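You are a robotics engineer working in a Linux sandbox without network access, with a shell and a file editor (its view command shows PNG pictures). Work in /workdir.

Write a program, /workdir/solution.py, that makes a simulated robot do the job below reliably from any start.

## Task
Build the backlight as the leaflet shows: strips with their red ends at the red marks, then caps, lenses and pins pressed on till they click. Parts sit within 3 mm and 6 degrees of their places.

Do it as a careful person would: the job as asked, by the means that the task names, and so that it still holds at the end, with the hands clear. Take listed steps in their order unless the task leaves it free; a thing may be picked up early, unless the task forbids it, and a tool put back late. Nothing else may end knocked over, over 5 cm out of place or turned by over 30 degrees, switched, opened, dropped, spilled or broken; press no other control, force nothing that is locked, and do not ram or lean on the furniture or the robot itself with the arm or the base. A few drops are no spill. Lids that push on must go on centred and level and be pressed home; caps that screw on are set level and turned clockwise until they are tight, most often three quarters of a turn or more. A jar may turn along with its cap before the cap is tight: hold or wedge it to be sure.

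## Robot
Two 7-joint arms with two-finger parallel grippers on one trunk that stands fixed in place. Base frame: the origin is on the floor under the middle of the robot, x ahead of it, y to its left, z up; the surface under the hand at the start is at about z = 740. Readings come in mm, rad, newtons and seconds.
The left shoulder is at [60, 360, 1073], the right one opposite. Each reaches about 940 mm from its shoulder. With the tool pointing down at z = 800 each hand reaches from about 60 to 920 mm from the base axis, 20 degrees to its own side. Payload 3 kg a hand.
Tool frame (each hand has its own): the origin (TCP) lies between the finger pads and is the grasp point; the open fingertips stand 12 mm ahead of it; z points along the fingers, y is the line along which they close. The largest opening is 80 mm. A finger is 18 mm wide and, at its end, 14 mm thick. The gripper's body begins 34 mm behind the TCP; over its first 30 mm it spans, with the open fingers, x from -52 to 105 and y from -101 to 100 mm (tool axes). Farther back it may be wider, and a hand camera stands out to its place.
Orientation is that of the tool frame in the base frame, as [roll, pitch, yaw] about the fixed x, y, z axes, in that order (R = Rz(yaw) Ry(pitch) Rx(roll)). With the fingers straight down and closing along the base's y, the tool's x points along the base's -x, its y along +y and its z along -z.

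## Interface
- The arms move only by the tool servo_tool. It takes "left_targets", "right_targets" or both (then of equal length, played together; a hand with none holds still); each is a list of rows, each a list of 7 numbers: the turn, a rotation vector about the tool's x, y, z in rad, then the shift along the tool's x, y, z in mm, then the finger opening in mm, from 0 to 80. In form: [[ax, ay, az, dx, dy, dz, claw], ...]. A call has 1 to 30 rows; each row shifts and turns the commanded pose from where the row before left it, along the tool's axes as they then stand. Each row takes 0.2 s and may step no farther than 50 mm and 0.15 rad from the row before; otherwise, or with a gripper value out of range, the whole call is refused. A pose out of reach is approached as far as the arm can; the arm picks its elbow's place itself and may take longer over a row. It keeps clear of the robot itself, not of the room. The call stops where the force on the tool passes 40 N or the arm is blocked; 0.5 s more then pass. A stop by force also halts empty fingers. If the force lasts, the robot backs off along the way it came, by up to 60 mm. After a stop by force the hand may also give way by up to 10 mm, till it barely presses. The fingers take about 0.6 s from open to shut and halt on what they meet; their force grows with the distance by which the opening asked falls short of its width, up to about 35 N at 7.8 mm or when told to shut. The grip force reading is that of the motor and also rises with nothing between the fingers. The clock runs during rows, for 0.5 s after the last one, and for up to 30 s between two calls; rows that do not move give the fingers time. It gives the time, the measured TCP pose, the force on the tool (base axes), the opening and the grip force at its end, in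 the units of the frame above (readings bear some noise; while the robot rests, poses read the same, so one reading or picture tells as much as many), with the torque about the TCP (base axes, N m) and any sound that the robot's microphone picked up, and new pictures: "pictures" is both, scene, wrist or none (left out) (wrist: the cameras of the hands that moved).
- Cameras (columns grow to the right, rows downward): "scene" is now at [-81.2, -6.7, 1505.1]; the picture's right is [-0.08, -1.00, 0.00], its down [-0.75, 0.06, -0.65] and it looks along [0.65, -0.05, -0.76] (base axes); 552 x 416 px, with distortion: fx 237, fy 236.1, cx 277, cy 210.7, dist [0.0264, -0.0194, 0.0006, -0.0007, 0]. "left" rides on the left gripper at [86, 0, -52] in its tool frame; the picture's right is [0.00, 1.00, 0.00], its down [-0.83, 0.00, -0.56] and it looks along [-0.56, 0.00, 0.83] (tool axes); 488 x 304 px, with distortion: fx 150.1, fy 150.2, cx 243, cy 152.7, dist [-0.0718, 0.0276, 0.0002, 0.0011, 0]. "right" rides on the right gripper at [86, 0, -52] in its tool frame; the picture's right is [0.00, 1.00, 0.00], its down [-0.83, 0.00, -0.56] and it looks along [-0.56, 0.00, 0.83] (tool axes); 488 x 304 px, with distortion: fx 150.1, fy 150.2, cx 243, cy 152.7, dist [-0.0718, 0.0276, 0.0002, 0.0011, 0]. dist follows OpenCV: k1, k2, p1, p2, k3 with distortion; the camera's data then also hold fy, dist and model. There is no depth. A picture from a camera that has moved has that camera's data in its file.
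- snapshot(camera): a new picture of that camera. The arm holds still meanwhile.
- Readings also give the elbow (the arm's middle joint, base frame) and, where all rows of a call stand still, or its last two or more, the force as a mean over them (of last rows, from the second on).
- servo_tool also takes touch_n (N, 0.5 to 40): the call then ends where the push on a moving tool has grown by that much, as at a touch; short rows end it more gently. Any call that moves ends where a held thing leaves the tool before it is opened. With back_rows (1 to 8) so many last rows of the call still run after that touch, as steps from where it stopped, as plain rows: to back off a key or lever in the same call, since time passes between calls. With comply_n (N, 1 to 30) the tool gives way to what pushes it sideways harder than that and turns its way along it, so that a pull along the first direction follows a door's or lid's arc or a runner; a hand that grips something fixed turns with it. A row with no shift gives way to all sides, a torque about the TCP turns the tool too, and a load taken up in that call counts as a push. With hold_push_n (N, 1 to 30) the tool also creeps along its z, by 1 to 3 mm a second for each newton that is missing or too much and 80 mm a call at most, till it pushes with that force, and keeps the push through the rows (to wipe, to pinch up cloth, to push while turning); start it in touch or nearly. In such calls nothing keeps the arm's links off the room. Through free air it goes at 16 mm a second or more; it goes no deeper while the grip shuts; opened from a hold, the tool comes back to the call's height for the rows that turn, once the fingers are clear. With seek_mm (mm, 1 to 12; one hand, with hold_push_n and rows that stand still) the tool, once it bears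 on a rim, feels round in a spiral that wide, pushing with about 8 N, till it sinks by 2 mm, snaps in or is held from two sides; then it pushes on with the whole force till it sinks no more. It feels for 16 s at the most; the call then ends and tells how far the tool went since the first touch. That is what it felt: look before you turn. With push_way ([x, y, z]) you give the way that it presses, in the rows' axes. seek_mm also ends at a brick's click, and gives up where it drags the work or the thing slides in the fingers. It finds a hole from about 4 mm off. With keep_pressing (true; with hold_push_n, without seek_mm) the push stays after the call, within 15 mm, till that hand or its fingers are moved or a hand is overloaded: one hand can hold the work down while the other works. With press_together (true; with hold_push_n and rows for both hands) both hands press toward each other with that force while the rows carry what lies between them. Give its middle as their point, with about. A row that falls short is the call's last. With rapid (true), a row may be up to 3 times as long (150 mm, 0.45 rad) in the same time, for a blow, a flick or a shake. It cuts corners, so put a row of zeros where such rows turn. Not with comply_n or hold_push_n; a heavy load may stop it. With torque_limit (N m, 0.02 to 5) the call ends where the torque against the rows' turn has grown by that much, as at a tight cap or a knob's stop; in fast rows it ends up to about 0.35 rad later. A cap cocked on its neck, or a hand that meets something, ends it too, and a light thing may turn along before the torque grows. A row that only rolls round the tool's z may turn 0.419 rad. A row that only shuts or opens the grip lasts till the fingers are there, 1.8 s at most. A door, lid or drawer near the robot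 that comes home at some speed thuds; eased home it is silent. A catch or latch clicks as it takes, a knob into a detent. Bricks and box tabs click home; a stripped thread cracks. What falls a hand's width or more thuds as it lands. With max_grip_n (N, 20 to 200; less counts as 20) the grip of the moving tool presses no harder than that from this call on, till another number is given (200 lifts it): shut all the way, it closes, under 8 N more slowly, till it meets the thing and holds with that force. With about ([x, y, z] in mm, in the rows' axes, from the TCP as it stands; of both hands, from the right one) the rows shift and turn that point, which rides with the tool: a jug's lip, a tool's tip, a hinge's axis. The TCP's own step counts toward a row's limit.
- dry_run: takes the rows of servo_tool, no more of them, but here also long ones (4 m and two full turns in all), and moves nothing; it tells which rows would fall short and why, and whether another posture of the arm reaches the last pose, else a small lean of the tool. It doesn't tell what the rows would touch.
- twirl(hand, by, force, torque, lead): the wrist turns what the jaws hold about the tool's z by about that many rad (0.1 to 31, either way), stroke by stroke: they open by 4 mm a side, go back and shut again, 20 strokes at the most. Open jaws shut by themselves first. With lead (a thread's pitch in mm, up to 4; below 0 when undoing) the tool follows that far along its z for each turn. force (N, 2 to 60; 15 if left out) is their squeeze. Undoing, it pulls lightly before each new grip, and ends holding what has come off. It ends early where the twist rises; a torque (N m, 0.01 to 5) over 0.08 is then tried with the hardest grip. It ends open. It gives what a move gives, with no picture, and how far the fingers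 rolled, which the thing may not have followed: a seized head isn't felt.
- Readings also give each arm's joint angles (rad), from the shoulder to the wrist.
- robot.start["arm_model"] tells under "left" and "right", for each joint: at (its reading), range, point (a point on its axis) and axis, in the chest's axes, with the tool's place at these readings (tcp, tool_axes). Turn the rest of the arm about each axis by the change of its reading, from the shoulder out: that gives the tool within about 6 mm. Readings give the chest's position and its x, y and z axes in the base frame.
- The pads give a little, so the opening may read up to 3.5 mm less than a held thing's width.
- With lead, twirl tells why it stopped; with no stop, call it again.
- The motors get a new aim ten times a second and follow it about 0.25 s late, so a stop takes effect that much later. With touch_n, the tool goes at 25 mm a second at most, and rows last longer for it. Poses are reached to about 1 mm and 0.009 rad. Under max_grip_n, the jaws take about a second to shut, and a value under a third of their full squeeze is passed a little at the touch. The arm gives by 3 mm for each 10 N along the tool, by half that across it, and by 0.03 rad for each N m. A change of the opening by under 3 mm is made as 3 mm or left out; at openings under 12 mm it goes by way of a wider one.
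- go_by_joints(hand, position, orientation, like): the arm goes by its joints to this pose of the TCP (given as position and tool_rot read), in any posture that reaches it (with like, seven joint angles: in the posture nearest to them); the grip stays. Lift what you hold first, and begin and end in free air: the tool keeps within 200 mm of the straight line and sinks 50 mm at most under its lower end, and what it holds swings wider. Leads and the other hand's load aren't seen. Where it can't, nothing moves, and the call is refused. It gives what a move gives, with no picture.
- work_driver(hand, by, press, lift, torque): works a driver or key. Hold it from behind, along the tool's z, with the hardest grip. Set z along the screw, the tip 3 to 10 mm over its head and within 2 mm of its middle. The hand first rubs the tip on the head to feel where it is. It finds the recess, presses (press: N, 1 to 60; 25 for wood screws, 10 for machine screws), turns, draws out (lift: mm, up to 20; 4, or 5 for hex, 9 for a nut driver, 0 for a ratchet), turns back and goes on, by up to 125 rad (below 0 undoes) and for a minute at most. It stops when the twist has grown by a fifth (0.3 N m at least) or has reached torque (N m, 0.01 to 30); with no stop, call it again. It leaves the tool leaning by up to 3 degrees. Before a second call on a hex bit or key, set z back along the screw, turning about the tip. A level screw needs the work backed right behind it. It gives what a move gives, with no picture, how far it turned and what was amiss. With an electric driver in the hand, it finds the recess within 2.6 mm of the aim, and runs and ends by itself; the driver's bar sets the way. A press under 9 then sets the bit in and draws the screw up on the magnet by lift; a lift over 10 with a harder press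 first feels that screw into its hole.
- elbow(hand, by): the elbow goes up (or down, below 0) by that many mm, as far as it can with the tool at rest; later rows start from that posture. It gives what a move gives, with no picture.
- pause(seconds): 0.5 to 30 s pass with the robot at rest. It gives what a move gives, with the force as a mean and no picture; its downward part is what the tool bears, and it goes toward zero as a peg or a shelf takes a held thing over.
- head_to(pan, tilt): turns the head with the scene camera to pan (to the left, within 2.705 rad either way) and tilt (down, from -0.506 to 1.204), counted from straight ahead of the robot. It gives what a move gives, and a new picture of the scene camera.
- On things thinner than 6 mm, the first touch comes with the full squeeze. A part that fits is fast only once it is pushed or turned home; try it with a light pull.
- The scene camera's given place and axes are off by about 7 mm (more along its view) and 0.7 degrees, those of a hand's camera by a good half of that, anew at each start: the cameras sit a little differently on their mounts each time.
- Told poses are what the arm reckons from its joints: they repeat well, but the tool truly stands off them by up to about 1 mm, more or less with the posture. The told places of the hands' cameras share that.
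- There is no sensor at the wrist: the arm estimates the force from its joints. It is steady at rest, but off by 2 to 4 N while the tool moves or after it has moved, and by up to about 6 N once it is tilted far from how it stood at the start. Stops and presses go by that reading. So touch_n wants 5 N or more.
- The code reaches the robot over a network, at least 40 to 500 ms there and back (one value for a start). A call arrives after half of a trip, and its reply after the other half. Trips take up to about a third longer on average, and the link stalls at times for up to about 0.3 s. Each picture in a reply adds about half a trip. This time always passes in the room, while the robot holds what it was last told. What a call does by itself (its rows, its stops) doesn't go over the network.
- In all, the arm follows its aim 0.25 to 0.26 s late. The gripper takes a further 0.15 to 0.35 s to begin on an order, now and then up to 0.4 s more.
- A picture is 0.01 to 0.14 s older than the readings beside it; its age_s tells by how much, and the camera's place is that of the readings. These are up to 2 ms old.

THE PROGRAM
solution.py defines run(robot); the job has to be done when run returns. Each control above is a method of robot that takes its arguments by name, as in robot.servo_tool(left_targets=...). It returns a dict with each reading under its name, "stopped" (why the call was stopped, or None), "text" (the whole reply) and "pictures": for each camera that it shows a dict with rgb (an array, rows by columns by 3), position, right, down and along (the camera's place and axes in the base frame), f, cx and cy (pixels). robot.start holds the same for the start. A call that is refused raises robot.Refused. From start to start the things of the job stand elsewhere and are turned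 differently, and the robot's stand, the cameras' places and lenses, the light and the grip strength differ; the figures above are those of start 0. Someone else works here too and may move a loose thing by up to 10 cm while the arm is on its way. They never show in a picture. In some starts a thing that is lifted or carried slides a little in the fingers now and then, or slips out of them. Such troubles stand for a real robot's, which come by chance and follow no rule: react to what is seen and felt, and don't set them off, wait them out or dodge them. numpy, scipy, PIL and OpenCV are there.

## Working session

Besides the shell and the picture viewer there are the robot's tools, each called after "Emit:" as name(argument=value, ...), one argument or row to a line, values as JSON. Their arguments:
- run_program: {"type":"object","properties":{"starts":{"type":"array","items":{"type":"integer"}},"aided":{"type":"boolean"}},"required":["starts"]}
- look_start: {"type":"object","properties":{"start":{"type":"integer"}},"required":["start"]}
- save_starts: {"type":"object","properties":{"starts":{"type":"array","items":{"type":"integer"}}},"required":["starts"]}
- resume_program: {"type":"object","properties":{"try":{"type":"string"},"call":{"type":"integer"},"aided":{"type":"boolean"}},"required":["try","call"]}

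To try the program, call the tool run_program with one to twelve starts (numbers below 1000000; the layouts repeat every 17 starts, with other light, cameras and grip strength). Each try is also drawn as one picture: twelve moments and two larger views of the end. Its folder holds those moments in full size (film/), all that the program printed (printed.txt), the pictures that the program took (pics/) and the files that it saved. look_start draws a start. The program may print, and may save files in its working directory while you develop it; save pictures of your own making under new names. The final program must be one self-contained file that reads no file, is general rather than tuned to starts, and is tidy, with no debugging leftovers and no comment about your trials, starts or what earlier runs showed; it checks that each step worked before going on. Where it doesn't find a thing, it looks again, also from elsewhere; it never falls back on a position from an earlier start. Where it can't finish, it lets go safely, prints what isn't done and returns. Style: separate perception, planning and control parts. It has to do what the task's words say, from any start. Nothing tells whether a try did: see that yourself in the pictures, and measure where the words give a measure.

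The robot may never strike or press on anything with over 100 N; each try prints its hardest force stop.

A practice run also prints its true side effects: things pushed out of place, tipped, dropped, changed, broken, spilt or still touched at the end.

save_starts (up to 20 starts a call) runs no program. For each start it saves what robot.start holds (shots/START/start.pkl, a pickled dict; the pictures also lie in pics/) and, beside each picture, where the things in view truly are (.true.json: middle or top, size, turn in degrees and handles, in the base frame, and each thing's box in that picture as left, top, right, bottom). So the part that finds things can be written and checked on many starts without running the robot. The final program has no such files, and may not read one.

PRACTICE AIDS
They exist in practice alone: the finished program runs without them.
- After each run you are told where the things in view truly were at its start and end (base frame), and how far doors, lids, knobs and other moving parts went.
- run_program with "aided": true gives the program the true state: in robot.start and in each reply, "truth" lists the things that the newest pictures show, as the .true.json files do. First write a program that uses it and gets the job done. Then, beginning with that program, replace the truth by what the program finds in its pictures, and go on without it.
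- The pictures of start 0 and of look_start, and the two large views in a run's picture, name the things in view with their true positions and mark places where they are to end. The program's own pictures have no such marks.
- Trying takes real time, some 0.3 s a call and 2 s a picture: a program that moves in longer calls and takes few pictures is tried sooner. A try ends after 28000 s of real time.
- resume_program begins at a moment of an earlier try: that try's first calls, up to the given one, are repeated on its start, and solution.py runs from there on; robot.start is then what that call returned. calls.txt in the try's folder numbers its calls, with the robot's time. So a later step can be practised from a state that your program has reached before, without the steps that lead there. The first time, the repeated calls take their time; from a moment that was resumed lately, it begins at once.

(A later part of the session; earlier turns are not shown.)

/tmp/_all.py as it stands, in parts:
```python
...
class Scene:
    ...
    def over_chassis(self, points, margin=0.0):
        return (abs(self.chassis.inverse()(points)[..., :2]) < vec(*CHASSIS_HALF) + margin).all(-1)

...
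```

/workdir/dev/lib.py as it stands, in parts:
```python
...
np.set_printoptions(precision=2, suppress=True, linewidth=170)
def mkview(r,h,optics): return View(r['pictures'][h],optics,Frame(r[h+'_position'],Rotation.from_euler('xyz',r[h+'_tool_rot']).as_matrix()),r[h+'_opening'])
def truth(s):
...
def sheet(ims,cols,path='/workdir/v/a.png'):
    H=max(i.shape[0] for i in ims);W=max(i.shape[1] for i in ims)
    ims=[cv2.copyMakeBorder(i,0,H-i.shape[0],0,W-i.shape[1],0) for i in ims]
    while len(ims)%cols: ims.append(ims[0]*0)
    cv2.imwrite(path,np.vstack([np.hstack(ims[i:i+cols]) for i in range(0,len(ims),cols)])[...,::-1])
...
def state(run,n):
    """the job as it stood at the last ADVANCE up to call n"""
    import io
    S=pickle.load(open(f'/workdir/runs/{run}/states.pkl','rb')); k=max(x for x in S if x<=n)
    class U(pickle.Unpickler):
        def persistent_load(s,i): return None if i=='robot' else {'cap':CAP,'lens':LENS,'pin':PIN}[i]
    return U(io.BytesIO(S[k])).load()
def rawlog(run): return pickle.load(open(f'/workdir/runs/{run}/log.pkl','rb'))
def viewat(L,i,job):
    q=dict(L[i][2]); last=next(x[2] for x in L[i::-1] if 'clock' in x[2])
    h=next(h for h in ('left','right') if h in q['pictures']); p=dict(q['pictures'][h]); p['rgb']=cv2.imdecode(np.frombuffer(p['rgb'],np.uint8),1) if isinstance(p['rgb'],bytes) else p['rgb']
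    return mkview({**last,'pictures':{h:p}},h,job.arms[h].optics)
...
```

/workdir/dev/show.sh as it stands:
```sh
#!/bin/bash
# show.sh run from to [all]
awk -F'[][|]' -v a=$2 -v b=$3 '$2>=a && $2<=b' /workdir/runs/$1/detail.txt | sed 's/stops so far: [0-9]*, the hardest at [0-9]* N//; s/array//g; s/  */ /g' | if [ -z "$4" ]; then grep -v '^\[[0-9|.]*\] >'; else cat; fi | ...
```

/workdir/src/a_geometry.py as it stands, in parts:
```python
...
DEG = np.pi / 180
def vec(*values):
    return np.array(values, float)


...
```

Emit:
run_program(
  starts=[320,321,322,323,324,325,326,327,328,329,330,331],
  aided=true,
)

```text
start 320: the program ran to its end; ended at 1029 s after 472 calls; force stops 0; side effects: none; picture: runs/038_start320/film.png
truly, at the start (base frame, mm): backlight chassis middle [694.0, -2.0, 750.0], turned -170.0 degrees; diode strip middle [689.0, -201.0, 762.0], turned 0.0 degrees; diode strip middle [689.0, -251.0, 762.0], turned 0.0 degrees; diode strip middle [688.0, -301.0, 762.0], turned 0.0 degrees; retaining cap middle [504.0, -367.0, 745.0], turned -1.0 degrees; retaining cap middle [579.0, -508.0, 745.0], turned -121.0 degrees; diode lens middle [846.0, 304.0, 756.0], turned 82.0 degrees; diode lens middle [824.0, 161.0, 744.0], turned -98.0 degrees; diode lens middle [887.0, 367.0, 744.0], turned -127.0 degrees; diode lens middle [801.0, 270.0, 756.0], turned -90.0 degrees; diode lens middle [802.0, 195.0, 749.0], turned -1.0 degrees; diode lens middle [763.0, 423.0, 744.0], turned -125.0 degrees; diode lens middle [745.0, 279.0, 756.0], turned -33.0 degrees; diode lens middle [764.0, 214.0, 756.0], turned -138.0 degrees; support pin middle [631.0, 395.0, 746.0], turned 1.0 degrees; support pin middle [561.0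, 227.0, 746.0], turned -27.0 degrees
truly, at the end (base frame, mm): backlight chassis middle [696.0, -1.0, 750.0], turned -170.0 degrees; diode strip middle [685.0, 58.0, 755.0], turned -170.0 degrees; diode strip middle [696.0, -1.0, 755.0], turned -170.0 degrees; diode strip middle [706.0, -60.0, 755.0], turned -170.0 degrees; retaining cap middle [812.0, 20.0, 759.0], turned -123.0 degrees; retaining cap middle [802.0, 79.0, 759.0], turned 100.0 degrees; retaining cap middle [823.0, -39.0, 759.0], turned 86.0 degrees; retaining cap middle [553.0, 35.0, 759.0], turned -105.0 degrees; retaining cap middle [563.0, -24.0, 759.0], turned 2.0 degrees; retaining cap middle [573.0, -83.0, 759.0], turned -30.0 degrees; diode lens middle [618.0, -14.0, 757.0], turned 50.0 degrees; diode lens middle [775.0, 13.0, 757.0], turned 95.0 degrees; diode lens middle [685.0, 58.0, 757.0], turned -113.0 degrees; diode lens middle [785.0, -46.0, 757.0], turned -158.0 degrees; diode lens middle [606.0, 44.0, 757.0], turned -105.0 degrees; diode lens middle [706.0, -60.0, 757.0], turned -145.0 degrees
[194|467] no loose cap is in sight.
[472|1029] The backlight is built.
[472|1029] wall 3496 calls 472

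start 321: the program ran to its end; ended at 1077 s after 537 calls; force stops 7, the hardest at 42 N; side effects: none; picture: runs/038_start321/film.png
truly, at the start (base frame, mm): backlight chassis middle [612.0, 7.0, 750.0], turned -91.0 degrees; diode strip middle [693.0, -229.0, 762.0], turned -2.0 degrees; diode strip middle [691.0, -279.0, 762.0], turned -2.0 degrees; diode strip middle [689.0, -329.0, 762.0], turned -2.0 degrees; retaining cap middle [674.0, -399.0, 757.0], turned -86.0 degrees; retaining cap middle [560.0, -368.0, 745.0], turned 63.0 degrees; retaining cap middle [501.0, -400.0, 745.0], turned -80.0 degrees; diode lens middle [747.0, 270.0, 756.0], turned -90.0 degrees; diode lens middle [793.0, 198.0, 744.0], turned -104.0 degrees; diode lens middle [701.0, 312.0, 756.0], turned -90.0 degrees; diode lens middle [701.0, 270.0, 756.0], turned -90.0 degrees; diode lens middle [701.0, 228.0, 756.0], turned -90.0 degrees; diode lens middle [693.0, 404.0, 744.0], turned -153.0 degrees; diode lens middle [604.0, 292.0, 756.0], turned -121.0 degrees; diode lens middle [626.0, 209.0, 756.0], turned -134.0 degrees; support pin middle [412.0, 287.0, 746.0], turned 154.0 degrees
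truly, at the end (base frame, mm): backlight chassis middle [617.0, 8.0, 750.0], turned -91.0 degrees; diode strip middle [557.0, 8.0, 755.0], turned -91.0 degrees; diode strip middle [617.0, 8.0, 755.0], turned -91.0 degrees; diode strip middle [677.0, 7.0, 755.0], turned -91.0 degrees; retaining cap middle [674.0, -128.0, 759.0], turned 122.0 degrees; retaining cap middle [554.0, -126.0, 759.0], turned 23.0 degrees; retaining cap middle [558.0, 127.0, 759.0], turned -71.0 degrees; retaining cap middle [678.0, 125.0, 759.0], turned 21.0 degrees; retaining cap middle [618.0, 126.0, 759.0], turned 64.0 degrees; retaining cap middle [614.0, -127.0, 759.0], turned -129.0 degrees; diode lens middle [557.0, 8.0, 757.0], turned 158.0 degrees; diode lens middle [615.0, -72.0, 757.0], turned 149.0 degrees; diode lens middle [675.0, -73.0, 757.0], turned -119.0 degrees; diode lens middle [555.0, -72.0, 757.0], turned -136.0 degrees; diode lens middle [618.0, 88.0, 757.0], turned -78.0 degrees; diode lens middle [677.0, 7.0, 757.0], turned -90.0 degrees
[286|618] the lens did not click.
[537|1077] The backlight is built.
[537|1077] wall 3993 calls 537

start 322: the program ran to its end; ended at 1100 s after 486 calls; force stops 2, the hardest at 41 N; side effects: none; picture: runs/038_start322/film.png
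truly, at the start (base frame, mm): backlight chassis middle [713.0, -3.0, 750.0], turned -94.0 degrees; diode strip middle [673.0, -222.0, 762.0], turned 0.0 degrees; diode strip middle [673.0, -272.0, 762.0], turned 0.0 degrees; diode strip middle [673.0, -322.0, 762.0], turned 0.0 degrees; retaining cap middle [644.0, -377.0, 757.0], turned -85.0 degrees; retaining cap middle [648.0, -417.0, 757.0], turned -85.0 degrees; retaining cap middle [569.0, -373.0, 745.0], turned -40.0 degrees; retaining cap middle [618.0, -466.0, 745.0], turned -15.0 degrees; diode lens middle [676.0, 415.0, 744.0], turned -90.0 degrees; diode lens middle [741.0, 331.0, 756.0], turned -2.0 degrees; diode lens middle [701.0, 270.0, 756.0], turned -90.0 degrees; diode lens middle [699.0, 202.0, 749.0], turned 0.0 degrees; diode lens middle [607.0, 311.0, 756.0], turned 83.0 degrees; diode lens middle [655.0, 270.0, 756.0], turned -90.0 degrees; diode lens middle [655.0, 228.0, 756.0], turned -90.0 degrees; support pin middle [482.0, 277.0, 746.0], turned 91.0 degrees
truly, at the end (base frame, mm): backlight chassis middle [714.0, -3.0, 750.0], turned -95.0 degrees; diode strip middle [654.0, 1.0, 755.0], turned -95.0 degrees; diode strip middle [714.0, -3.0, 755.0], turned -95.0 degrees; diode strip middle [774.0, -8.0, 755.0], turned -95.0 degrees; retaining cap middle [644.0, -133.0, 759.0], turned 12.0 degrees; retaining cap middle [664.0, 119.0, 759.0], turned -90.0 degrees; retaining cap middle [763.0, -142.0, 759.0], turned 122.0 degrees; retaining cap middle [783.0, 110.0, 759.0], turned -143.0 degrees; retaining cap middle [723.0, 114.0, 759.0], turned -58.0 degrees; diode lens middle [708.0, -82.0, 757.0], turned -89.0 degrees; diode lens middle [780.0, 72.0, 757.0], turned -53.0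 degrees; diode lens middle [720.0, 77.0, 757.0], turned -43.0 degrees; diode lens middle [774.0, -8.0, 757.0], turned 44.0 degrees; diode lens middle [654.0, 1.0, 757.0], turned 121.0 degrees; diode lens middle [768.0, -88.0, 757.0], turned 24.0 degrees; diode lens middle [660.0, 81.0, 757.0], turned -21.0 degrees
[486|1100] The backlight is built.
[486|1100] wall 3777 calls 486

start 323: the program ran to its end; ended at 855 s after 402 calls; force stops 0; side effects: none; picture: runs/038_start323/film.png
truly, at the start (base frame, mm): backlight chassis middle [563.0, -34.0, 750.0], turned 17.0 degrees; diode strip middle [673.0, -222.0, 762.0], turned 0.0 degrees; diode strip middle [673.0, -272.0, 762.0], turned 0.0 degrees; diode strip middle [673.0, -322.0, 762.0], turned 0.0 degrees; retaining cap middle [761.0, -405.0, 757.0], turned -107.0 degrees; retaining cap middle [707.0, -400.0, 757.0], turned -1.0 degrees; retaining cap middle [614.0, -530.0, 745.0], turned -27.0 degrees; retaining cap middle [496.0, -370.0, 745.0], turned 28.0 degrees; retaining cap middle [562.0, -460.0, 745.0], turned -83.0 degrees; diode lens middle [690.0, 357.0, 744.0], turned -50.0 degrees; diode lens middle [791.0, 376.0, 744.0], turned -75.0 degrees; diode lens middle [805.0, 232.0, 744.0], turned 5.0 degrees; diode lens middle [746.0, 380.0, 744.0], turned 30.0 degrees; diode lens middle [701.0, 270.0, 756.0], turned -90.0 degrees; diode lens middle [701.0, 228.0, 756.0], turned -90.0 degrees; diode lens middle [535.0, 255.0, 744.0], turned 78.0 degrees
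truly, at the end (base frame, mm): backlight chassis middle [563.0, -36.0, 750.0], turned 17.0 degrees; diode strip middle [546.0, 21.0, 755.0], turned 17.0 degrees; diode strip middle [563.0, -36.0, 755.0], turned 17.0 degrees; diode strip middle [581.0, -93.0, 755.0], turned 17.0 degrees; retaining cap middle [675.0, 61.0, 759.0], turned -107.0 degrees; retaining cap middle [433.0, -13.0, 759.0], turned 44.0 degrees; retaining cap middle [692.0, 4.0, 759.0], turned -1.0 degrees; retaining cap middle [468.0, -128.0, 759.0], turned 77.0 degrees; retaining cap middle [450.0, -71.0, 759.0], turned -22.0 degrees; diode lens middle [504.0, -117.0, 757.0], turned 115.0 degrees; diode lens middle [469.0, -2.0, 757.0], turned -135.0 degrees; diode lens middle [546.0, 21.0, 757.0], turned -21.0 degrees; diode lens middle [487.0, -60.0, 757.0], turned 15.0 degrees; diode lens middle [581.0, -93.0, 757.0], turned -135.0 degrees; diode lens middle [563.0, -36.0, 757.0], turned -90.0 degrees; diode lens middle [657.0, -70.0, 757.0], turned 77.0 degrees
[148|374] no loose cap is in sight.
[402|855] The backlight is built.
[402|855] wall 2903 calls 402

start 324: the program ran to its end; ended at 860 s after 439 calls; force stops 2, the hardest at 42 N; side effects: none; picture: runs/038_start324/film.png
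truly, at the start (base frame, mm): backlight chassis middle [501.0, -53.0, 750.0], turned 11.0 degrees; diode strip middle [673.0, -222.0, 762.0], turned 0.0 degrees; diode strip middle [673.0, -272.0, 762.0], turned 0.0 degrees; diode strip middle [673.0, -322.0, 762.0], turned 0.0 degrees; retaining cap middle [780.0, -390.0, 745.0], turned -160.0 degrees; retaining cap middle [739.0, -506.0, 745.0], turned -44.0 degrees; retaining cap middle [676.0, -381.0, 757.0], turned -91.0 degrees; retaining cap middle [551.0, -495.0, 745.0], turned 125.0 degrees; retaining cap middle [499.0, -395.0, 745.0], turned -49.0 degrees; retaining cap middle [593.0, -547.0, 745.0], turned -174.0 degrees; diode lens middle [815.0, 360.0, 744.0], turned -74.0 degrees; diode lens middle [756.0, 177.0, 756.0], turned -124.0 degrees; diode lens middle [892.0, 254.0, 744.0], turned -84.0 degrees; diode lens middle [658.0, 426.0, 744.0], turned -85.0 degrees; diode lens middle [718.0, 203.0, 756.0], turned -124.0 degrees; diode lens middle [696.0, 130.0, 749.0], turned 142.0 degrees
truly, at the end (base frame, mm): backlight chassis middle [504.0, -46.0, 750.0], turned 11.0 degrees; diode strip middle [493.0, 13.0, 755.0], turned 11.0 degrees; diode strip middle [504.0, -46.0, 755.0], turned 11.0 degrees; diode strip middle [516.0, -104.0, 755.0], turned 11.0 degrees; retaining cap middle [626.0, 39.0, 759.0], turned -45.0 degrees; retaining cap middle [400.0, -127.0, 759.0], turned 59.0 degrees; retaining cap middle [648.0, -79.0, 759.0], turned -101.0 degrees; retaining cap middle [377.0, -9.0, 759.0], turned 168.0 degrees; retaining cap middle [637.0, -20.0, 759.0], turned -51.0 degrees; retaining cap middle [389.0, -68.0, 759.0], turned -53.0 degrees; diode lens middle [493.0, 13.0, 757.0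], turned -134.0 degrees; diode lens middle [516.0, -104.0, 757.0], turned 161.0 degrees; diode lens middle [437.0, -119.0, 757.0], turned 170.0 degrees; diode lens middle [426.0, -61.0, 757.0], turned -114.0 degrees; diode lens middle [572.0, 28.0, 757.0], turned -123.0 degrees; diode lens middle [415.0, -2.0, 757.0], turned 164.0 degrees
[439|860] The backlight is built.
[439|860] wall 2915 calls 439

start 325: the program ran to its end; ended at 909 s after 450 calls; force stops 3, the hardest at 41 N; side effects: none; picture: runs/038_start325/film.png
truly, at the start (base frame, mm): backlight chassis middle [694.0, -14.0, 750.0], turned 89.0 degrees; diode strip middle [673.0, -222.0, 762.0], turned 0.0 degrees; diode strip middle [673.0, -272.0, 762.0], turned 0.0 degrees; diode strip middle [673.0, -322.0, 762.0], turned 0.0 degrees; retaining cap middle [805.0, -494.0, 745.0], turned -99.0 degrees; retaining cap middle [663.0, -364.0, 757.0], turned 111.0 degrees; retaining cap middle [681.0, -462.0, 745.0], turned 157.0 degrees; retaining cap middle [622.0, -399.0, 757.0], turned -72.0 degrees; retaining cap middle [704.0, -488.0, 745.0], turned -65.0 degrees; diode lens middle [819.0, 251.0, 744.0], turned 179.0 degrees; diode lens middle [812.0, 190.0, 744.0], turned 23.0 degrees; diode lens middle [770.0, 187.0, 744.0], turned -18.0 degrees; diode lens middle [701.0, 312.0, 756.0], turned -90.0 degrees; diode lens middle [733.0, 276.0, 756.0], turned 81.0 degrees; diode lens middle [701.0, 228.0, 756.0], turned -90.0 degrees; diode lens middle [689.0, 358.0, 744.0], turned 71.0 degrees
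truly, at the end (base frame, mm): backlight chassis middle [696.0, -17.0, 750.0], turned 89.0 degrees; diode strip middle [636.0, -16.0, 755.0], turned 89.0 degrees; diode strip middle [696.0, -17.0, 755.0], turned 89.0 degrees; diode strip middle [756.0, -18.0, 755.0], turned 89.0 degrees; retaining cap middle [699.0, 118.0, 759.0], turned -51.0 degrees; retaining cap middle [634.0, -134.0, 759.0], turned -68.0 degrees; retaining cap middle [639.0, 119.0, 759.0], turned 112.0 degrees; retaining cap middle [759.0, 117.0, 759.0], turned -33.0 degrees; retaining cap middle [754.0, -136.0, 759.0], turned 107.0 degrees; retaining cap middle [694.0, -135.0, 759.0], turned 130.0 degrees; diode lens middle [697.0, 63.0, 757.0], turned 163.0 degrees; diode lens middle [636.0, -16.0, 757.0], turned 23.0 degrees; diode lens middle [696.0, -17.0, 757.0], turned -19.0 degrees; diode lens middle [695.0, -97.0, 757.0], turned 136.0 degrees; diode lens middle [756.0, -18.0, 757.0], turned 81.0 degrees; diode lens middle [637.0, 64.0, 757.0], turned -165.0 degrees
[450|909] The backlight is built.
[450|909] wall 3078 calls 450

start 326: the program ran to its end; ended at 1138 s after 507 calls; force stops 0; side effects: none; picture: runs/038_start326/film.png
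truly, at the start (base frame, mm): backlight chassis middle [607.0, 89.0, 750.0], turned -87.0 degrees; diode strip middle [673.0, -122.0, 762.0], turned 0.0 degrees; diode strip middle [673.0, -172.0, 762.0], turned 0.0 degrees; diode strip middle [673.0, -222.0, 762.0], turned 0.0 degrees; retaining cap middle [612.0, -320.0, 757.0], turned 69.0 degrees; retaining cap middle [570.0, -339.0, 757.0], turned 123.0 degrees; retaining cap middle [702.0, -288.0, 745.0], turned 49.0 degrees; retaining cap middle [523.0, -375.0, 745.0], turned 45.0 degrees; diode lens middle [800.0, 455.0, 744.0], turned 155.0 degrees; diode lens middle [747.0, 370.0, 756.0], turned -90.0 degrees; diode lens middle [781.0, 237.0, 744.0], turned 87.0 degrees; diode lens middle [691.0, 461.0, 744.0], turned 90.0 degrees; diode lens middle [701.0, 370.0, 756.0], turned -90.0 degrees; diode lens middle [701.0, 328.0, 756.0], turned -90.0 degrees; diode lens middle [522.0, 376.0, 744.0], turned 33.0 degrees; diode lens middle [642.0, 376.0, 756.0], turned 31.0 degrees
truly, at the end (base frame, mm): backlight chassis middle [607.0, 87.0, 750.0], turned -87.0 degrees; diode strip middle [548.0, 87.0, 755.0], turned -87.0 degrees; diode strip middle [607.0, 87.0, 755.0], turned -87.0 degrees; diode strip middle [667.0, 90.0, 755.0], turned -87.0 degrees; retaining cap middle [601.0, 205.0, 759.0], turned 141.0 degrees; retaining cap middle [541.0, 202.0, 759.0], turned 61.0 degrees; retaining cap middle [614.0, -48.0, 759.0], turned 50.0 degrees; retaining cap middle [673.0, -45.0, 759.0], turned 123.0 degrees; retaining cap middle [554.0, -51.0, 759.0], turned 12.0 degrees; retaining cap middle [661.0, 208.0, 759.0], turned -101.0 degrees; diode lens middle [603.0, 167.0, 757.0], turned 125.0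 degrees; diode lens middle [611.0, 7.0, 757.0], turned 135.0 degrees; diode lens middle [551.0, 7.0, 757.0], turned -32.0 degrees; diode lens middle [548.0, 87.0, 757.0], turned -145.0 degrees; diode lens middle [607.0, 87.0, 757.0], turned -75.0 degrees; diode lens middle [667.0, 90.0, 757.0], turned -90.0 degrees
[507|1138] The backlight is built.
[507|1138] wall 3831 calls 507

start 327: the program ran to its end; ended at 968 s after 436 calls; force stops 1, the hardest at 40 N; side effects: none; picture: runs/038_start327/film.png
truly, at the start (base frame, mm): backlight chassis middle [641.0, -55.0, 750.0], turned -96.0 degrees; diode strip middle [759.0, -277.0, 762.0], turned -3.0 degrees; diode strip middle [756.0, -326.0, 762.0], turned -3.0 degrees; diode strip middle [754.0, -376.0, 762.0], turned -3.0 degrees; retaining cap middle [710.0, -454.0, 757.0], turned -90.0 degrees; retaining cap middle [648.0, -458.0, 757.0], turned -77.0 degrees; retaining cap middle [598.0, -505.0, 745.0], turned -82.0 degrees; diode lens middle [845.0, 276.0, 744.0], turned -173.0 degrees; diode lens middle [849.0, 229.0, 744.0], turned 32.0 degrees; diode lens middle [803.0, 15.0, 744.0], turned -84.0 degrees; diode lens middle [731.0, 262.0, 756.0], turned 22.0 degrees; diode lens middle [751.0, 220.0, 756.0], turned -90.0 degrees; diode lens middle [751.0, 178.0, 756.0], turned -90.0 degrees; diode lens middle [655.0, 342.0, 744.0], turned 80.0 degrees; diode lens middle [705.0, 220.0, 756.0], turned -90.0 degrees; diode lens middle [688.0, 181.0, 756.0], turned 127.0 degrees
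truly, at the end (base frame, mm): backlight chassis middle [644.0, -53.0, 750.0], turned -96.0 degrees; diode strip middle [584.0, -47.0, 755.0], turned -96.0 degrees; diode strip middle [644.0, -53.0, 755.0], turned -96.0 degrees; diode strip middle [704.0, -59.0, 755.0], turned -96.0 degrees; retaining cap middle [570.0, -180.0, 759.0], turned -110.0 degrees; retaining cap middle [716.0, 58.0, 759.0], turned 160.0 degrees; retaining cap middle [597.0, 71.0, 759.0], turned -89.0 degrees; retaining cap middle [630.0, -187.0, 759.0], turned -21.0 degrees; retaining cap middle [657.0, 65.0, 759.0], turned -70.0 degrees; retaining cap middle [689.0, -193.0, 759.0], turned 145.0 degrees; diode lens middle [636.0, -133.0, 757.0], turned -128.0 degrees; diode lens middle [576.0, -126.0, 757.0], turned 17.0 degrees; diode lens middle [704.0, -59.0, 757.0], turned -84.0 degrees; diode lens middle [584.0, -47.0, 757.0], turned -158.0 degrees; diode lens middle [644.0, -53.0, 757.0], turned -90.0 degrees; diode lens middle [593.0, 33.0, 757.0], turned -89.0 degrees
[436|968] The backlight is built.
[436|968] wall 3145 calls 436

start 328: the program ran to its end; ended at 1038 s after 342 calls; force stops 0; side effects: none; picture: runs/038_start328/film.png
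truly, at the start (base frame, mm): backlight chassis middle [614.0, -8.0, 750.0], turned -93.0 degrees; diode strip middle [731.0, -236.0, 762.0], turned 0.0 degrees; diode strip middle [731.0, -286.0, 762.0], turned 0.0 degrees; diode strip middle [731.0, -336.0, 762.0], turned 0.0 degrees; retaining cap middle [830.0, -478.0, 745.0], turned 90.0 degrees; retaining cap middle [786.0, -482.0, 745.0], turned 99.0 degrees; retaining cap middle [494.0, -384.0, 757.0], turned -96.0 degrees; diode lens middle [804.0, 295.0, 744.0], turned -111.0 degrees; diode lens middle [742.0, 299.0, 756.0], turned -91.0 degrees; diode lens middle [758.0, 23.0, 744.0], turned -90.0 degrees; diode lens middle [697.0, 342.0, 756.0], turned -91.0 degrees; diode lens middle [696.0, 300.0, 756.0], turned -91.0 degrees; diode lens middle [683.0, 238.0, 756.0], turned 58.0 degrees; diode lens middle [651.0, 343.0, 756.0], turned -91.0 degrees; diode lens middle [650.0, 301.0, 756.0], turned -91.0 degrees; diode lens middle [609.0, 265.0, 756.0], turned -96.0 degrees
truly, at the end (base frame, mm): backlight chassis middle [617.0, -8.0, 750.0], turned -94.0 degrees; diode strip middle [557.0, -4.0, 755.0], turned -94.0 degrees; diode strip middle [617.0, -8.0, 755.0], turned -94.0 degrees; diode strip middle [677.0, -12.0, 755.0], turned -94.0 degrees; retaining cap middle [668.0, -146.0, 759.0], turned -60.0 degrees; retaining cap middle [608.0, -143.0, 759.0], turned -171.0 degrees; retaining cap middle [625.0, 110.0, 759.0], turned 98.0 degrees; retaining cap middle [548.0, -139.0, 759.0], turned -77.0 degrees; retaining cap middle [565.0, 114.0, 759.0], turned -125.0 degrees; diode lens middle [804.0, 295.0, 744.0], turned -111.0 degrees; diode lens middle [742.0, 299.0, 756.0], turned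 -91.0 degrees; diode lens middle [758.0, 23.0, 744.0], turned -90.0 degrees; diode lens middle [697.0, 342.0, 756.0], turned -91.0 degrees; diode lens middle [696.0, 300.0, 756.0], turned -91.0 degrees; diode lens middle [683.0, 238.0, 756.0], turned 58.0 degrees; diode lens middle [651.0, 343.0, 756.0], turned -91.0 degrees
[172|414] the fingers did not find what was seen.
[186|448] no loose cap is in sight.
[199|508] a cap can't be taken.
[213|562] a cap can't be taken.
[229|620] a cap can't be taken.
[243|675] a cap can't be taken.
[257|730] a cap can't be taken.
[273|790] a cap can't be taken.
[292|852] a cap can't be taken.
[308|909] a cap can't be taken.
[324|968] a cap can't be taken.
[338|1024] a cap can't be taken.
[342|1038] Not done: cap at (-118, 60), lens at (-80, -60), lens at (0, -60), lens at (80, -60), lens at (-80, 0), lens a
[342|1038] wall 2818 calls 342

start 329: the program ran to its end; ended at 1166 s after 530 calls; force stops 4, the hardest at 42 N; side effects: none; picture: runs/038_start329/film.png
truly, at the start (base frame, mm): backlight chassis middle [570.0, -6.0, 750.0], turned -28.0 degrees; diode strip middle [661.0, -217.0, 762.0], turned 2.0 degrees; diode strip middle [663.0, -267.0, 762.0], turned 2.0 degrees; diode strip middle [664.0, -317.0, 762.0], turned 2.0 degrees; retaining cap middle [681.0, -411.0, 757.0], turned 95.0 degrees; retaining cap middle [640.0, -541.0, 745.0], turned -115.0 degrees; retaining cap middle [641.0, -386.0, 757.0], turned -81.0 degrees; retaining cap middle [555.0, -381.0, 745.0], turned -51.0 degrees; retaining cap middle [509.0, -473.0, 745.0], turned 121.0 degrees; diode lens middle [799.0, 369.0, 744.0], turned 139.0 degrees; diode lens middle [701.0, 270.0, 756.0], turned -90.0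 degrees; diode lens middle [701.0, 228.0, 756.0], turned -90.0 degrees; diode lens middle [622.0, 404.0, 744.0], turned 61.0 degrees; diode lens middle [655.0, 270.0, 756.0], turned -90.0 degrees; diode lens middle [640.0, 215.0, 756.0], turned 2.0 degrees; support pin middle [613.0, 341.0, 749.0], turned 84.0 degrees
truly, at the end (base frame, mm): backlight chassis middle [571.0, -6.0, 750.0], turned -28.0 degrees; diode strip middle [599.0, 47.0, 755.0], turned -28.0 degrees; diode strip middle [571.0, -6.0, 755.0], turned -28.0 degrees; diode strip middle [544.0, -60.0, 755.0], turned -28.0 degrees; retaining cap middle [719.0, -16.0, 759.0], turned 15.0 degrees; retaining cap middle [439.0, -4.0, 759.0], turned -61.0 degrees; retaining cap middle [495.0, 102.0, 759.0], turned -51.0 degrees; retaining cap middle [691.0, -69.0, 759.0], turned 128.0 degrees; retaining cap middle [467.0, 49.0, 759.0], turned -53.0 degrees; retaining cap middle [663.0, -122.0, 759.0], turned 70.0 degrees; diode lens middle [500.0, 31.0, 757.0], turned -141.0 degrees; diode lens middle [544.0, -60.0, 757.0], turned -43.0 degrees; diode lens middle [614.0, -97.0, 757.0], turned 174.0 degrees; diode lens middle [528.0, 84.0, 757.0], turned 32.0 degrees; diode lens middle [571.0, -6.0, 757.0], turned -138.0 degrees; diode lens middle [670.0, 9.0, 757.0], turned -90.0 degrees
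[142|364] the right hand lost its load.
[184|452] no loose cap is in sight.
[443|954] the left hand lost its load.
[530|1166] The backlight is built.
[530|1166] wall 3994 calls 530

start 330: the program ran to its end; ended at 1136 s after 494 calls; force stops 0; side effects: none; picture: runs/038_start330/film.png
truly, at the start (base frame, mm): backlight chassis middle [532.0, -157.0, 750.0], turned 174.0 degrees; diode strip middle [720.0, -326.0, 762.0], turned -1.0 degrees; diode strip middle [719.0, -376.0, 762.0], turned -1.0 degrees; diode strip middle [718.0, -426.0, 762.0], turned -1.0 degrees; retaining cap middle [650.0, -583.0, 745.0], turned -80.0 degrees; retaining cap middle [672.0, -480.0, 757.0], turned -92.0 degrees; retaining cap middle [656.0, -527.0, 757.0], turned 124.0 degrees; retaining cap middle [531.0, -484.0, 745.0], turned -86.0 degrees; retaining cap middle [527.0, -570.0, 745.0], turned -66.0 degrees; diode lens middle [819.0, 230.0, 744.0], turned 129.0 degrees; diode lens middle [734.0, 216.0, 756.0], turned 18.0 degrees; diode lens middle [748.0, 15.0, 744.0], turned -62.0 degrees; diode lens middle [681.0, 293.0, 744.0], turned -52.0 degrees; diode lens middle [692.0, 196.0, 756.0], turned -92.0 degrees; diode lens middle [691.0, 154.0, 756.0], turned -92.0 degrees; diode lens middle [666.0, 247.0, 756.0], turned -168.0 degrees
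truly, at the end (base frame, mm): backlight chassis middle [539.0, -157.0, 750.0], turned 174.0 degrees; diode strip middle [546.0, -97.0, 755.0], turned 174.0 degrees; diode strip middle [539.0, -157.0, 755.0], turned 174.0 degrees; diode strip middle [533.0, -217.0, 755.0], turned 174.0 degrees; retaining cap middle [412.0, -83.0, 759.0], turned 23.0 degrees; retaining cap middle [405.0, -142.0, 759.0], turned 34.0 degrees; retaining cap middle [663.0, -111.0, 759.0], turned -92.0 degrees; retaining cap middle [399.0, -202.0, 759.0], turned -113.0 degrees; retaining cap middle [657.0, -170.0, 759.0], turned -159.0 degrees; retaining cap middle [650.0, -230.0, 759.0], turned -97.0 degrees; diode lens middle [612.0, -226.0, 757.0], turned 141.0 degrees; diode lens middle [459.0, -148.0, 757.0], turned 167.0 degrees; diode lens middle [625.0, -106.0, 757.0], turned -167.0 degrees; diode lens middle [533.0, -217.0, 757.0], turned -50.0 degrees; diode lens middle [466.0, -89.0, 757.0], turned -62.0 degrees; diode lens middle [539.0, -157.0, 757.0], turned -105.0 degrees
[163|448] no loose cap is in sight.
[494|1136] The backlight is built.
[494|1136] wall 4200 calls 494

start 331: the program ran to its end; ended at 949 s after 463 calls; force stops 1, the hardest at 40 N; side effects: none; picture: runs/038_start331/film.png
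truly, at the start (base frame, mm): backlight chassis middle [620.0, 20.0, 750.0], turned 8.0 degrees; diode strip middle [576.0, -161.0, 762.0], turned 4.0 degrees; diode strip middle [579.0, -211.0, 762.0], turned 4.0 degrees; diode strip middle [582.0, -261.0, 762.0], turned 4.0 degrees; retaining cap middle [718.0, -337.0, 745.0], turned 169.0 degrees; retaining cap middle [684.0, -421.0, 745.0], turned -143.0 degrees; retaining cap middle [596.0, -358.0, 757.0], turned -123.0 degrees; retaining cap middle [586.0, -403.0, 757.0], turned 148.0 degrees; retaining cap middle [558.0, -333.0, 757.0], turned -123.0 degrees; retaining cap middle [533.0, -484.0, 745.0], turned -155.0 degrees; diode lens middle [644.0, 436.0, 744.0], turned -24.0 degrees; diode lens middle [766.0, 267.0, 756.0], turned -87.0 degrees; diode lens middle [768.0, 225.0, 756.0], turned -87.0 degrees; diode lens middle [717.0, 306.0, 756.0], turned -87.0 degrees; diode lens middle [720.0, 264.0, 756.0], turned -87.0 degrees; diode lens middle [722.0, 222.0, 756.0], turned -87.0 degrees
truly, at the end (base frame, mm): backlight chassis middle [622.0, 20.0, 750.0], turned 8.0 degrees; diode strip middle [613.0, 79.0, 755.0], turned 8.0 degrees; diode strip middle [622.0, 20.0, 755.0], turned 8.0 degrees; diode strip middle [631.0, -39.0, 755.0], turned 8.0 degrees; retaining cap middle [496.0, 63.0, 759.0], turned -132.0 degrees; retaining cap middle [755.0, 40.0, 759.0], turned 172.0 degrees; retaining cap middle [505.0, 4.0, 759.0], turned -64.0 degrees; retaining cap middle [764.0, -20.0, 759.0], turned 29.0 degrees; retaining cap middle [513.0, -56.0, 759.0], turned -75.0 degrees; retaining cap middle [747.0, 99.0, 759.0], turned 159.0 degrees; diode lens middle [543.0, 9.0, 757.0], turned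 -69.0 degrees; diode lens middle [631.0, -39.0, 757.0], turned -162.0 degrees; diode lens middle [622.0, 20.0, 757.0], turned -117.0 degrees; diode lens middle [710.0, -28.0, 757.0], turned -132.0 degrees; diode lens middle [701.0, 31.0, 757.0], turned -86.0 degrees; diode lens middle [613.0, 79.0, 757.0], turned -86.0 degrees
[463|949] The backlight is built.
[463|949] wall 3127 calls 463
```

```bash
cd /workdir; W=220 dev/show.sh 038_start328 140 232 | grep -v "chassis (" ; cat > dev/c1.py <<'E'
from lib import *
run='038_start328'; job=state(run,190); L=rawlog(run); sc=job.scene
print({n:(f.origin.round(),round(f.yaw/DEG)) for n,f in sc.furniture.items()})
for i in range(150,200):
    T=[t for t in L[i][2].get('truth') or [] if 'retaining' in t['name'] and not sc.over_chassis(vec(*t['centre']))]
    if T: print(i,[(t['centre'],t['tilt']) for t in T])
ims=[]
for i in range(160,200):
    if L[i][2]['pictures'] and (i<173 or i>186):
        v=viewat(L,i,job); im=(v.rgb*v.optics.gain).clip(0,255).astype(np.uint8).copy(); cv2.putText(im,str(i),(4,14),0,.5,(255,255,0),1); ims.append(im)
sheet(ims[:12],4)
E
cd dev; python3 c1.py
```

```text
[140|354.4] grip 10.6 [0.1 0. 9.3] seating
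[142|362.1] lower right (667,-146,767.6 y-45 l0) over 1.2 xy [ 0.7 -0.2] yaw 0.1 F [-0.3 0.9 -0.4] touch 
[149|368.0] PRESS 27 4/2@1.1 7/1@1.0 11/3@1.0 15/5@0.9 18/4@0.9 22/6@0.8 25/6@-0.0! xy [ 0.4 -0.2] op 10.6
[152|372.1] SEATED 7
[152|372.1] ADVANCE cap
[153|375.3] INSPECT right cap[ 556.6 -382.1 756.9] t0 y0 q0.96 T cap d[ 0.4 -0.9 0.1] t0 y-162.0
[154|377.9] examine 2 cap[ 556.8 -382. 756.9] t0 y0 q0.94 q [0.96, 0.92] T cap d[ 0.2 -1. 0.1] t0 y-162.0
[155|380.3] lower right (558,-383,766.8 y-45 l-10) over -0.1 xy [0.6 0. ] yaw -0.18 F [0. 0.3 1.5] CLICK
[156|381.7] grip 11.1 [ 0.4 -0. 10. ] seating
[159|388.2] lower right (608,-144,768.1 y-60 l-10) over 0.6 xy [0.2 0.2] yaw -0.21 F [-1. 2.4 2.7] 
[162|390.6] PRESS 27 7/4@0.5 12/6@0.4 16/6@-0.8! xy [0.1 0.2] op 10.9
[165|395.1] SEATED 8
[165|395.1] ADVANCE cap
[166|398.7] INSPECT right cap[ 903.8 -314.7 744.9] t0 y0 q0.97 T cap d[ 0.2 -0.3 0.1] t0 y97.0
[168|407.5] examine 2 cap[ 903.7 -314.4 744.8] t0 y0 q0.94 q [0.97, 0.91] T cap d[ 0.3 -0.6 0.2] t0 y97.0
[169|409.9] lower right (902,-314,755.2 y0 l20) over 0.0 xy [ 0.3 -0.8] yaw 0.19 F [0.4 2.5 0.4] CLICK
[172|414.2] !! Trying again: the fingers did not find what was seen.
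[186|448.4] SURVEY 739.4 {'cha': (617, -7, -94), 'lea': (884, 28, -4), 'hol': (674, 300, -1), 'boa': (536, -408, 174), 'rac': (731, -286, 0)} strips 0 {'cap': 0, 'lens': 9, 'pin': 4} pin[ 636. -328.5 767.9] t0 y0 q0.57 p
[186|448.4] ADVANCE cap
[186|448.4] !! Trying again: no loose cap is in sight.
[198|490.2] SURVEY 739.4 {'cha': (617, -8, -94), 'lea': (884, 28, -4), 'hol': (674, 300, -1), 'boa': (537, -409, 174), 'rac': (732, -286, 0)} strips 0 {'cap': 1, 'lens': 9, 'pin': 3} pin[ 472.4 -419.9 757.9] t90 y91 q0.6
[198|490.2] ADVANCE cap
[199|508.1] INSPECT right cap[ 994.9 -322.5 744.9] t0 y0 q0.95 T cap d[ 1.1 -0.5 0.1] t0 y101.0
[199|508.1] !! Trying again: a cap can't be taken.
[212|545.0] SURVEY 739.4 {'cha': (617, -7, -94), 'lea': (884, 28, -4), 'hol': (674, 300, -1), 'boa': (536, -408, 174), 'rac': (732, -286, 0)} strips 0 {'cap': 1, 'lens': 9, 'pin': 4} pin[ 641.4 -231.4 763.9] t90 y-80 q0.
[212|545.0] ADVANCE cap
[213|562.3] INSPECT right cap[ 994.7 -322.6 744.9] t0 y0 q0.95 T cap d[ 1.3 -0.4 0.1] t0 y101.0
[213|562.3] !! Trying again: a cap can't be taken.
[228|602.0] SURVEY 739.4 {'cha': (617, -7, -94), 'lea': (884, 24, -4), 'hol': (674, 300, -1), 'boa': (536, -408, 174), 'rac': (730, -285, 0)} strips 0 {'cap': 1, 'lens': 9, 'pin': 2}
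[228|602.0] ADVANCE cap
[229|620.2] INSPECT right cap[ 995.1 -322.3 744.9] t0 y0 q0.96 T cap d[ 0.9 -0.7 0.1] t0 y101.0
[229|620.2] !! Trying again: a cap can't be taken.
{'chassis': (array([617.,  -7., 739.]), -94), 'leaflet': (array([884.,  28., 739.]), -4), 'holder': (array([674., 300., 739.]), -1), 'board': (array([ 536., -408.,  739.]), 174), 'rack': (array([ 731., -286.,  739.]), 0)}
150 [([557.0, -383.0, 757.0], 0)]
151 [([557.0, -383.0, 757.0], 0)]
152 [([557.0, -383.0, 757.0], 0)]
153 [([904.0, -315.0, 745.0], 0), ([557.0, -383.0, 757.0], 0)]
154 [([557.0, -383.0, 757.0], 0)]
155 [([557.0, -383.0, 757.0], 0)]
156 [([557.0, -382.0, 758.0], 0)]
166 [([904.0, -315.0, 745.0], 0)]
167 [([904.0, -315.0, 745.0], 0)]
168 [([904.0, -315.0, 745.0], 0)]
169 [([996.0, -323.0, 745.0], 0)]
170 [([996.0, -323.0, 745.0], 0)]
171 [([996.0, -323.0, 745.0], 0)]
172 [([996.0, -323.0, 745.0], 0)]
173 [([996.0, -323.0, 745.0], 0)]
174 [([996.0, -323.0, 745.0], 0)]
175 [([996.0, -323.0, 745.0], 0)]
176 [([996.0, -323.0, 745.0], 0)]
177 [([996.0, -323.0, 745.0], 0)]
178 [([996.0, -323.0, 745.0], 0)]
179 [([996.0, -323.0, 745.0], 0)]
180 [([996.0, -323.0, 745.0], 0)]
181 [([996.0, -323.0, 745.0], 0)]
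182 [([996.0, -323.0, 745.0], 0)]
183 [([996.0, -323.0, 745.0], 0)]
193 [([996.0, -323.0, 745.0], 0)]
194 [([996.0, -323.0, 745.0], 0)]
195 [([996.0, -323.0, 745.0], 0)]
196 [([996.0, -323.0, 745.0], 0)]
199 [([996.0, -323.0, 745.0], 0)]
```

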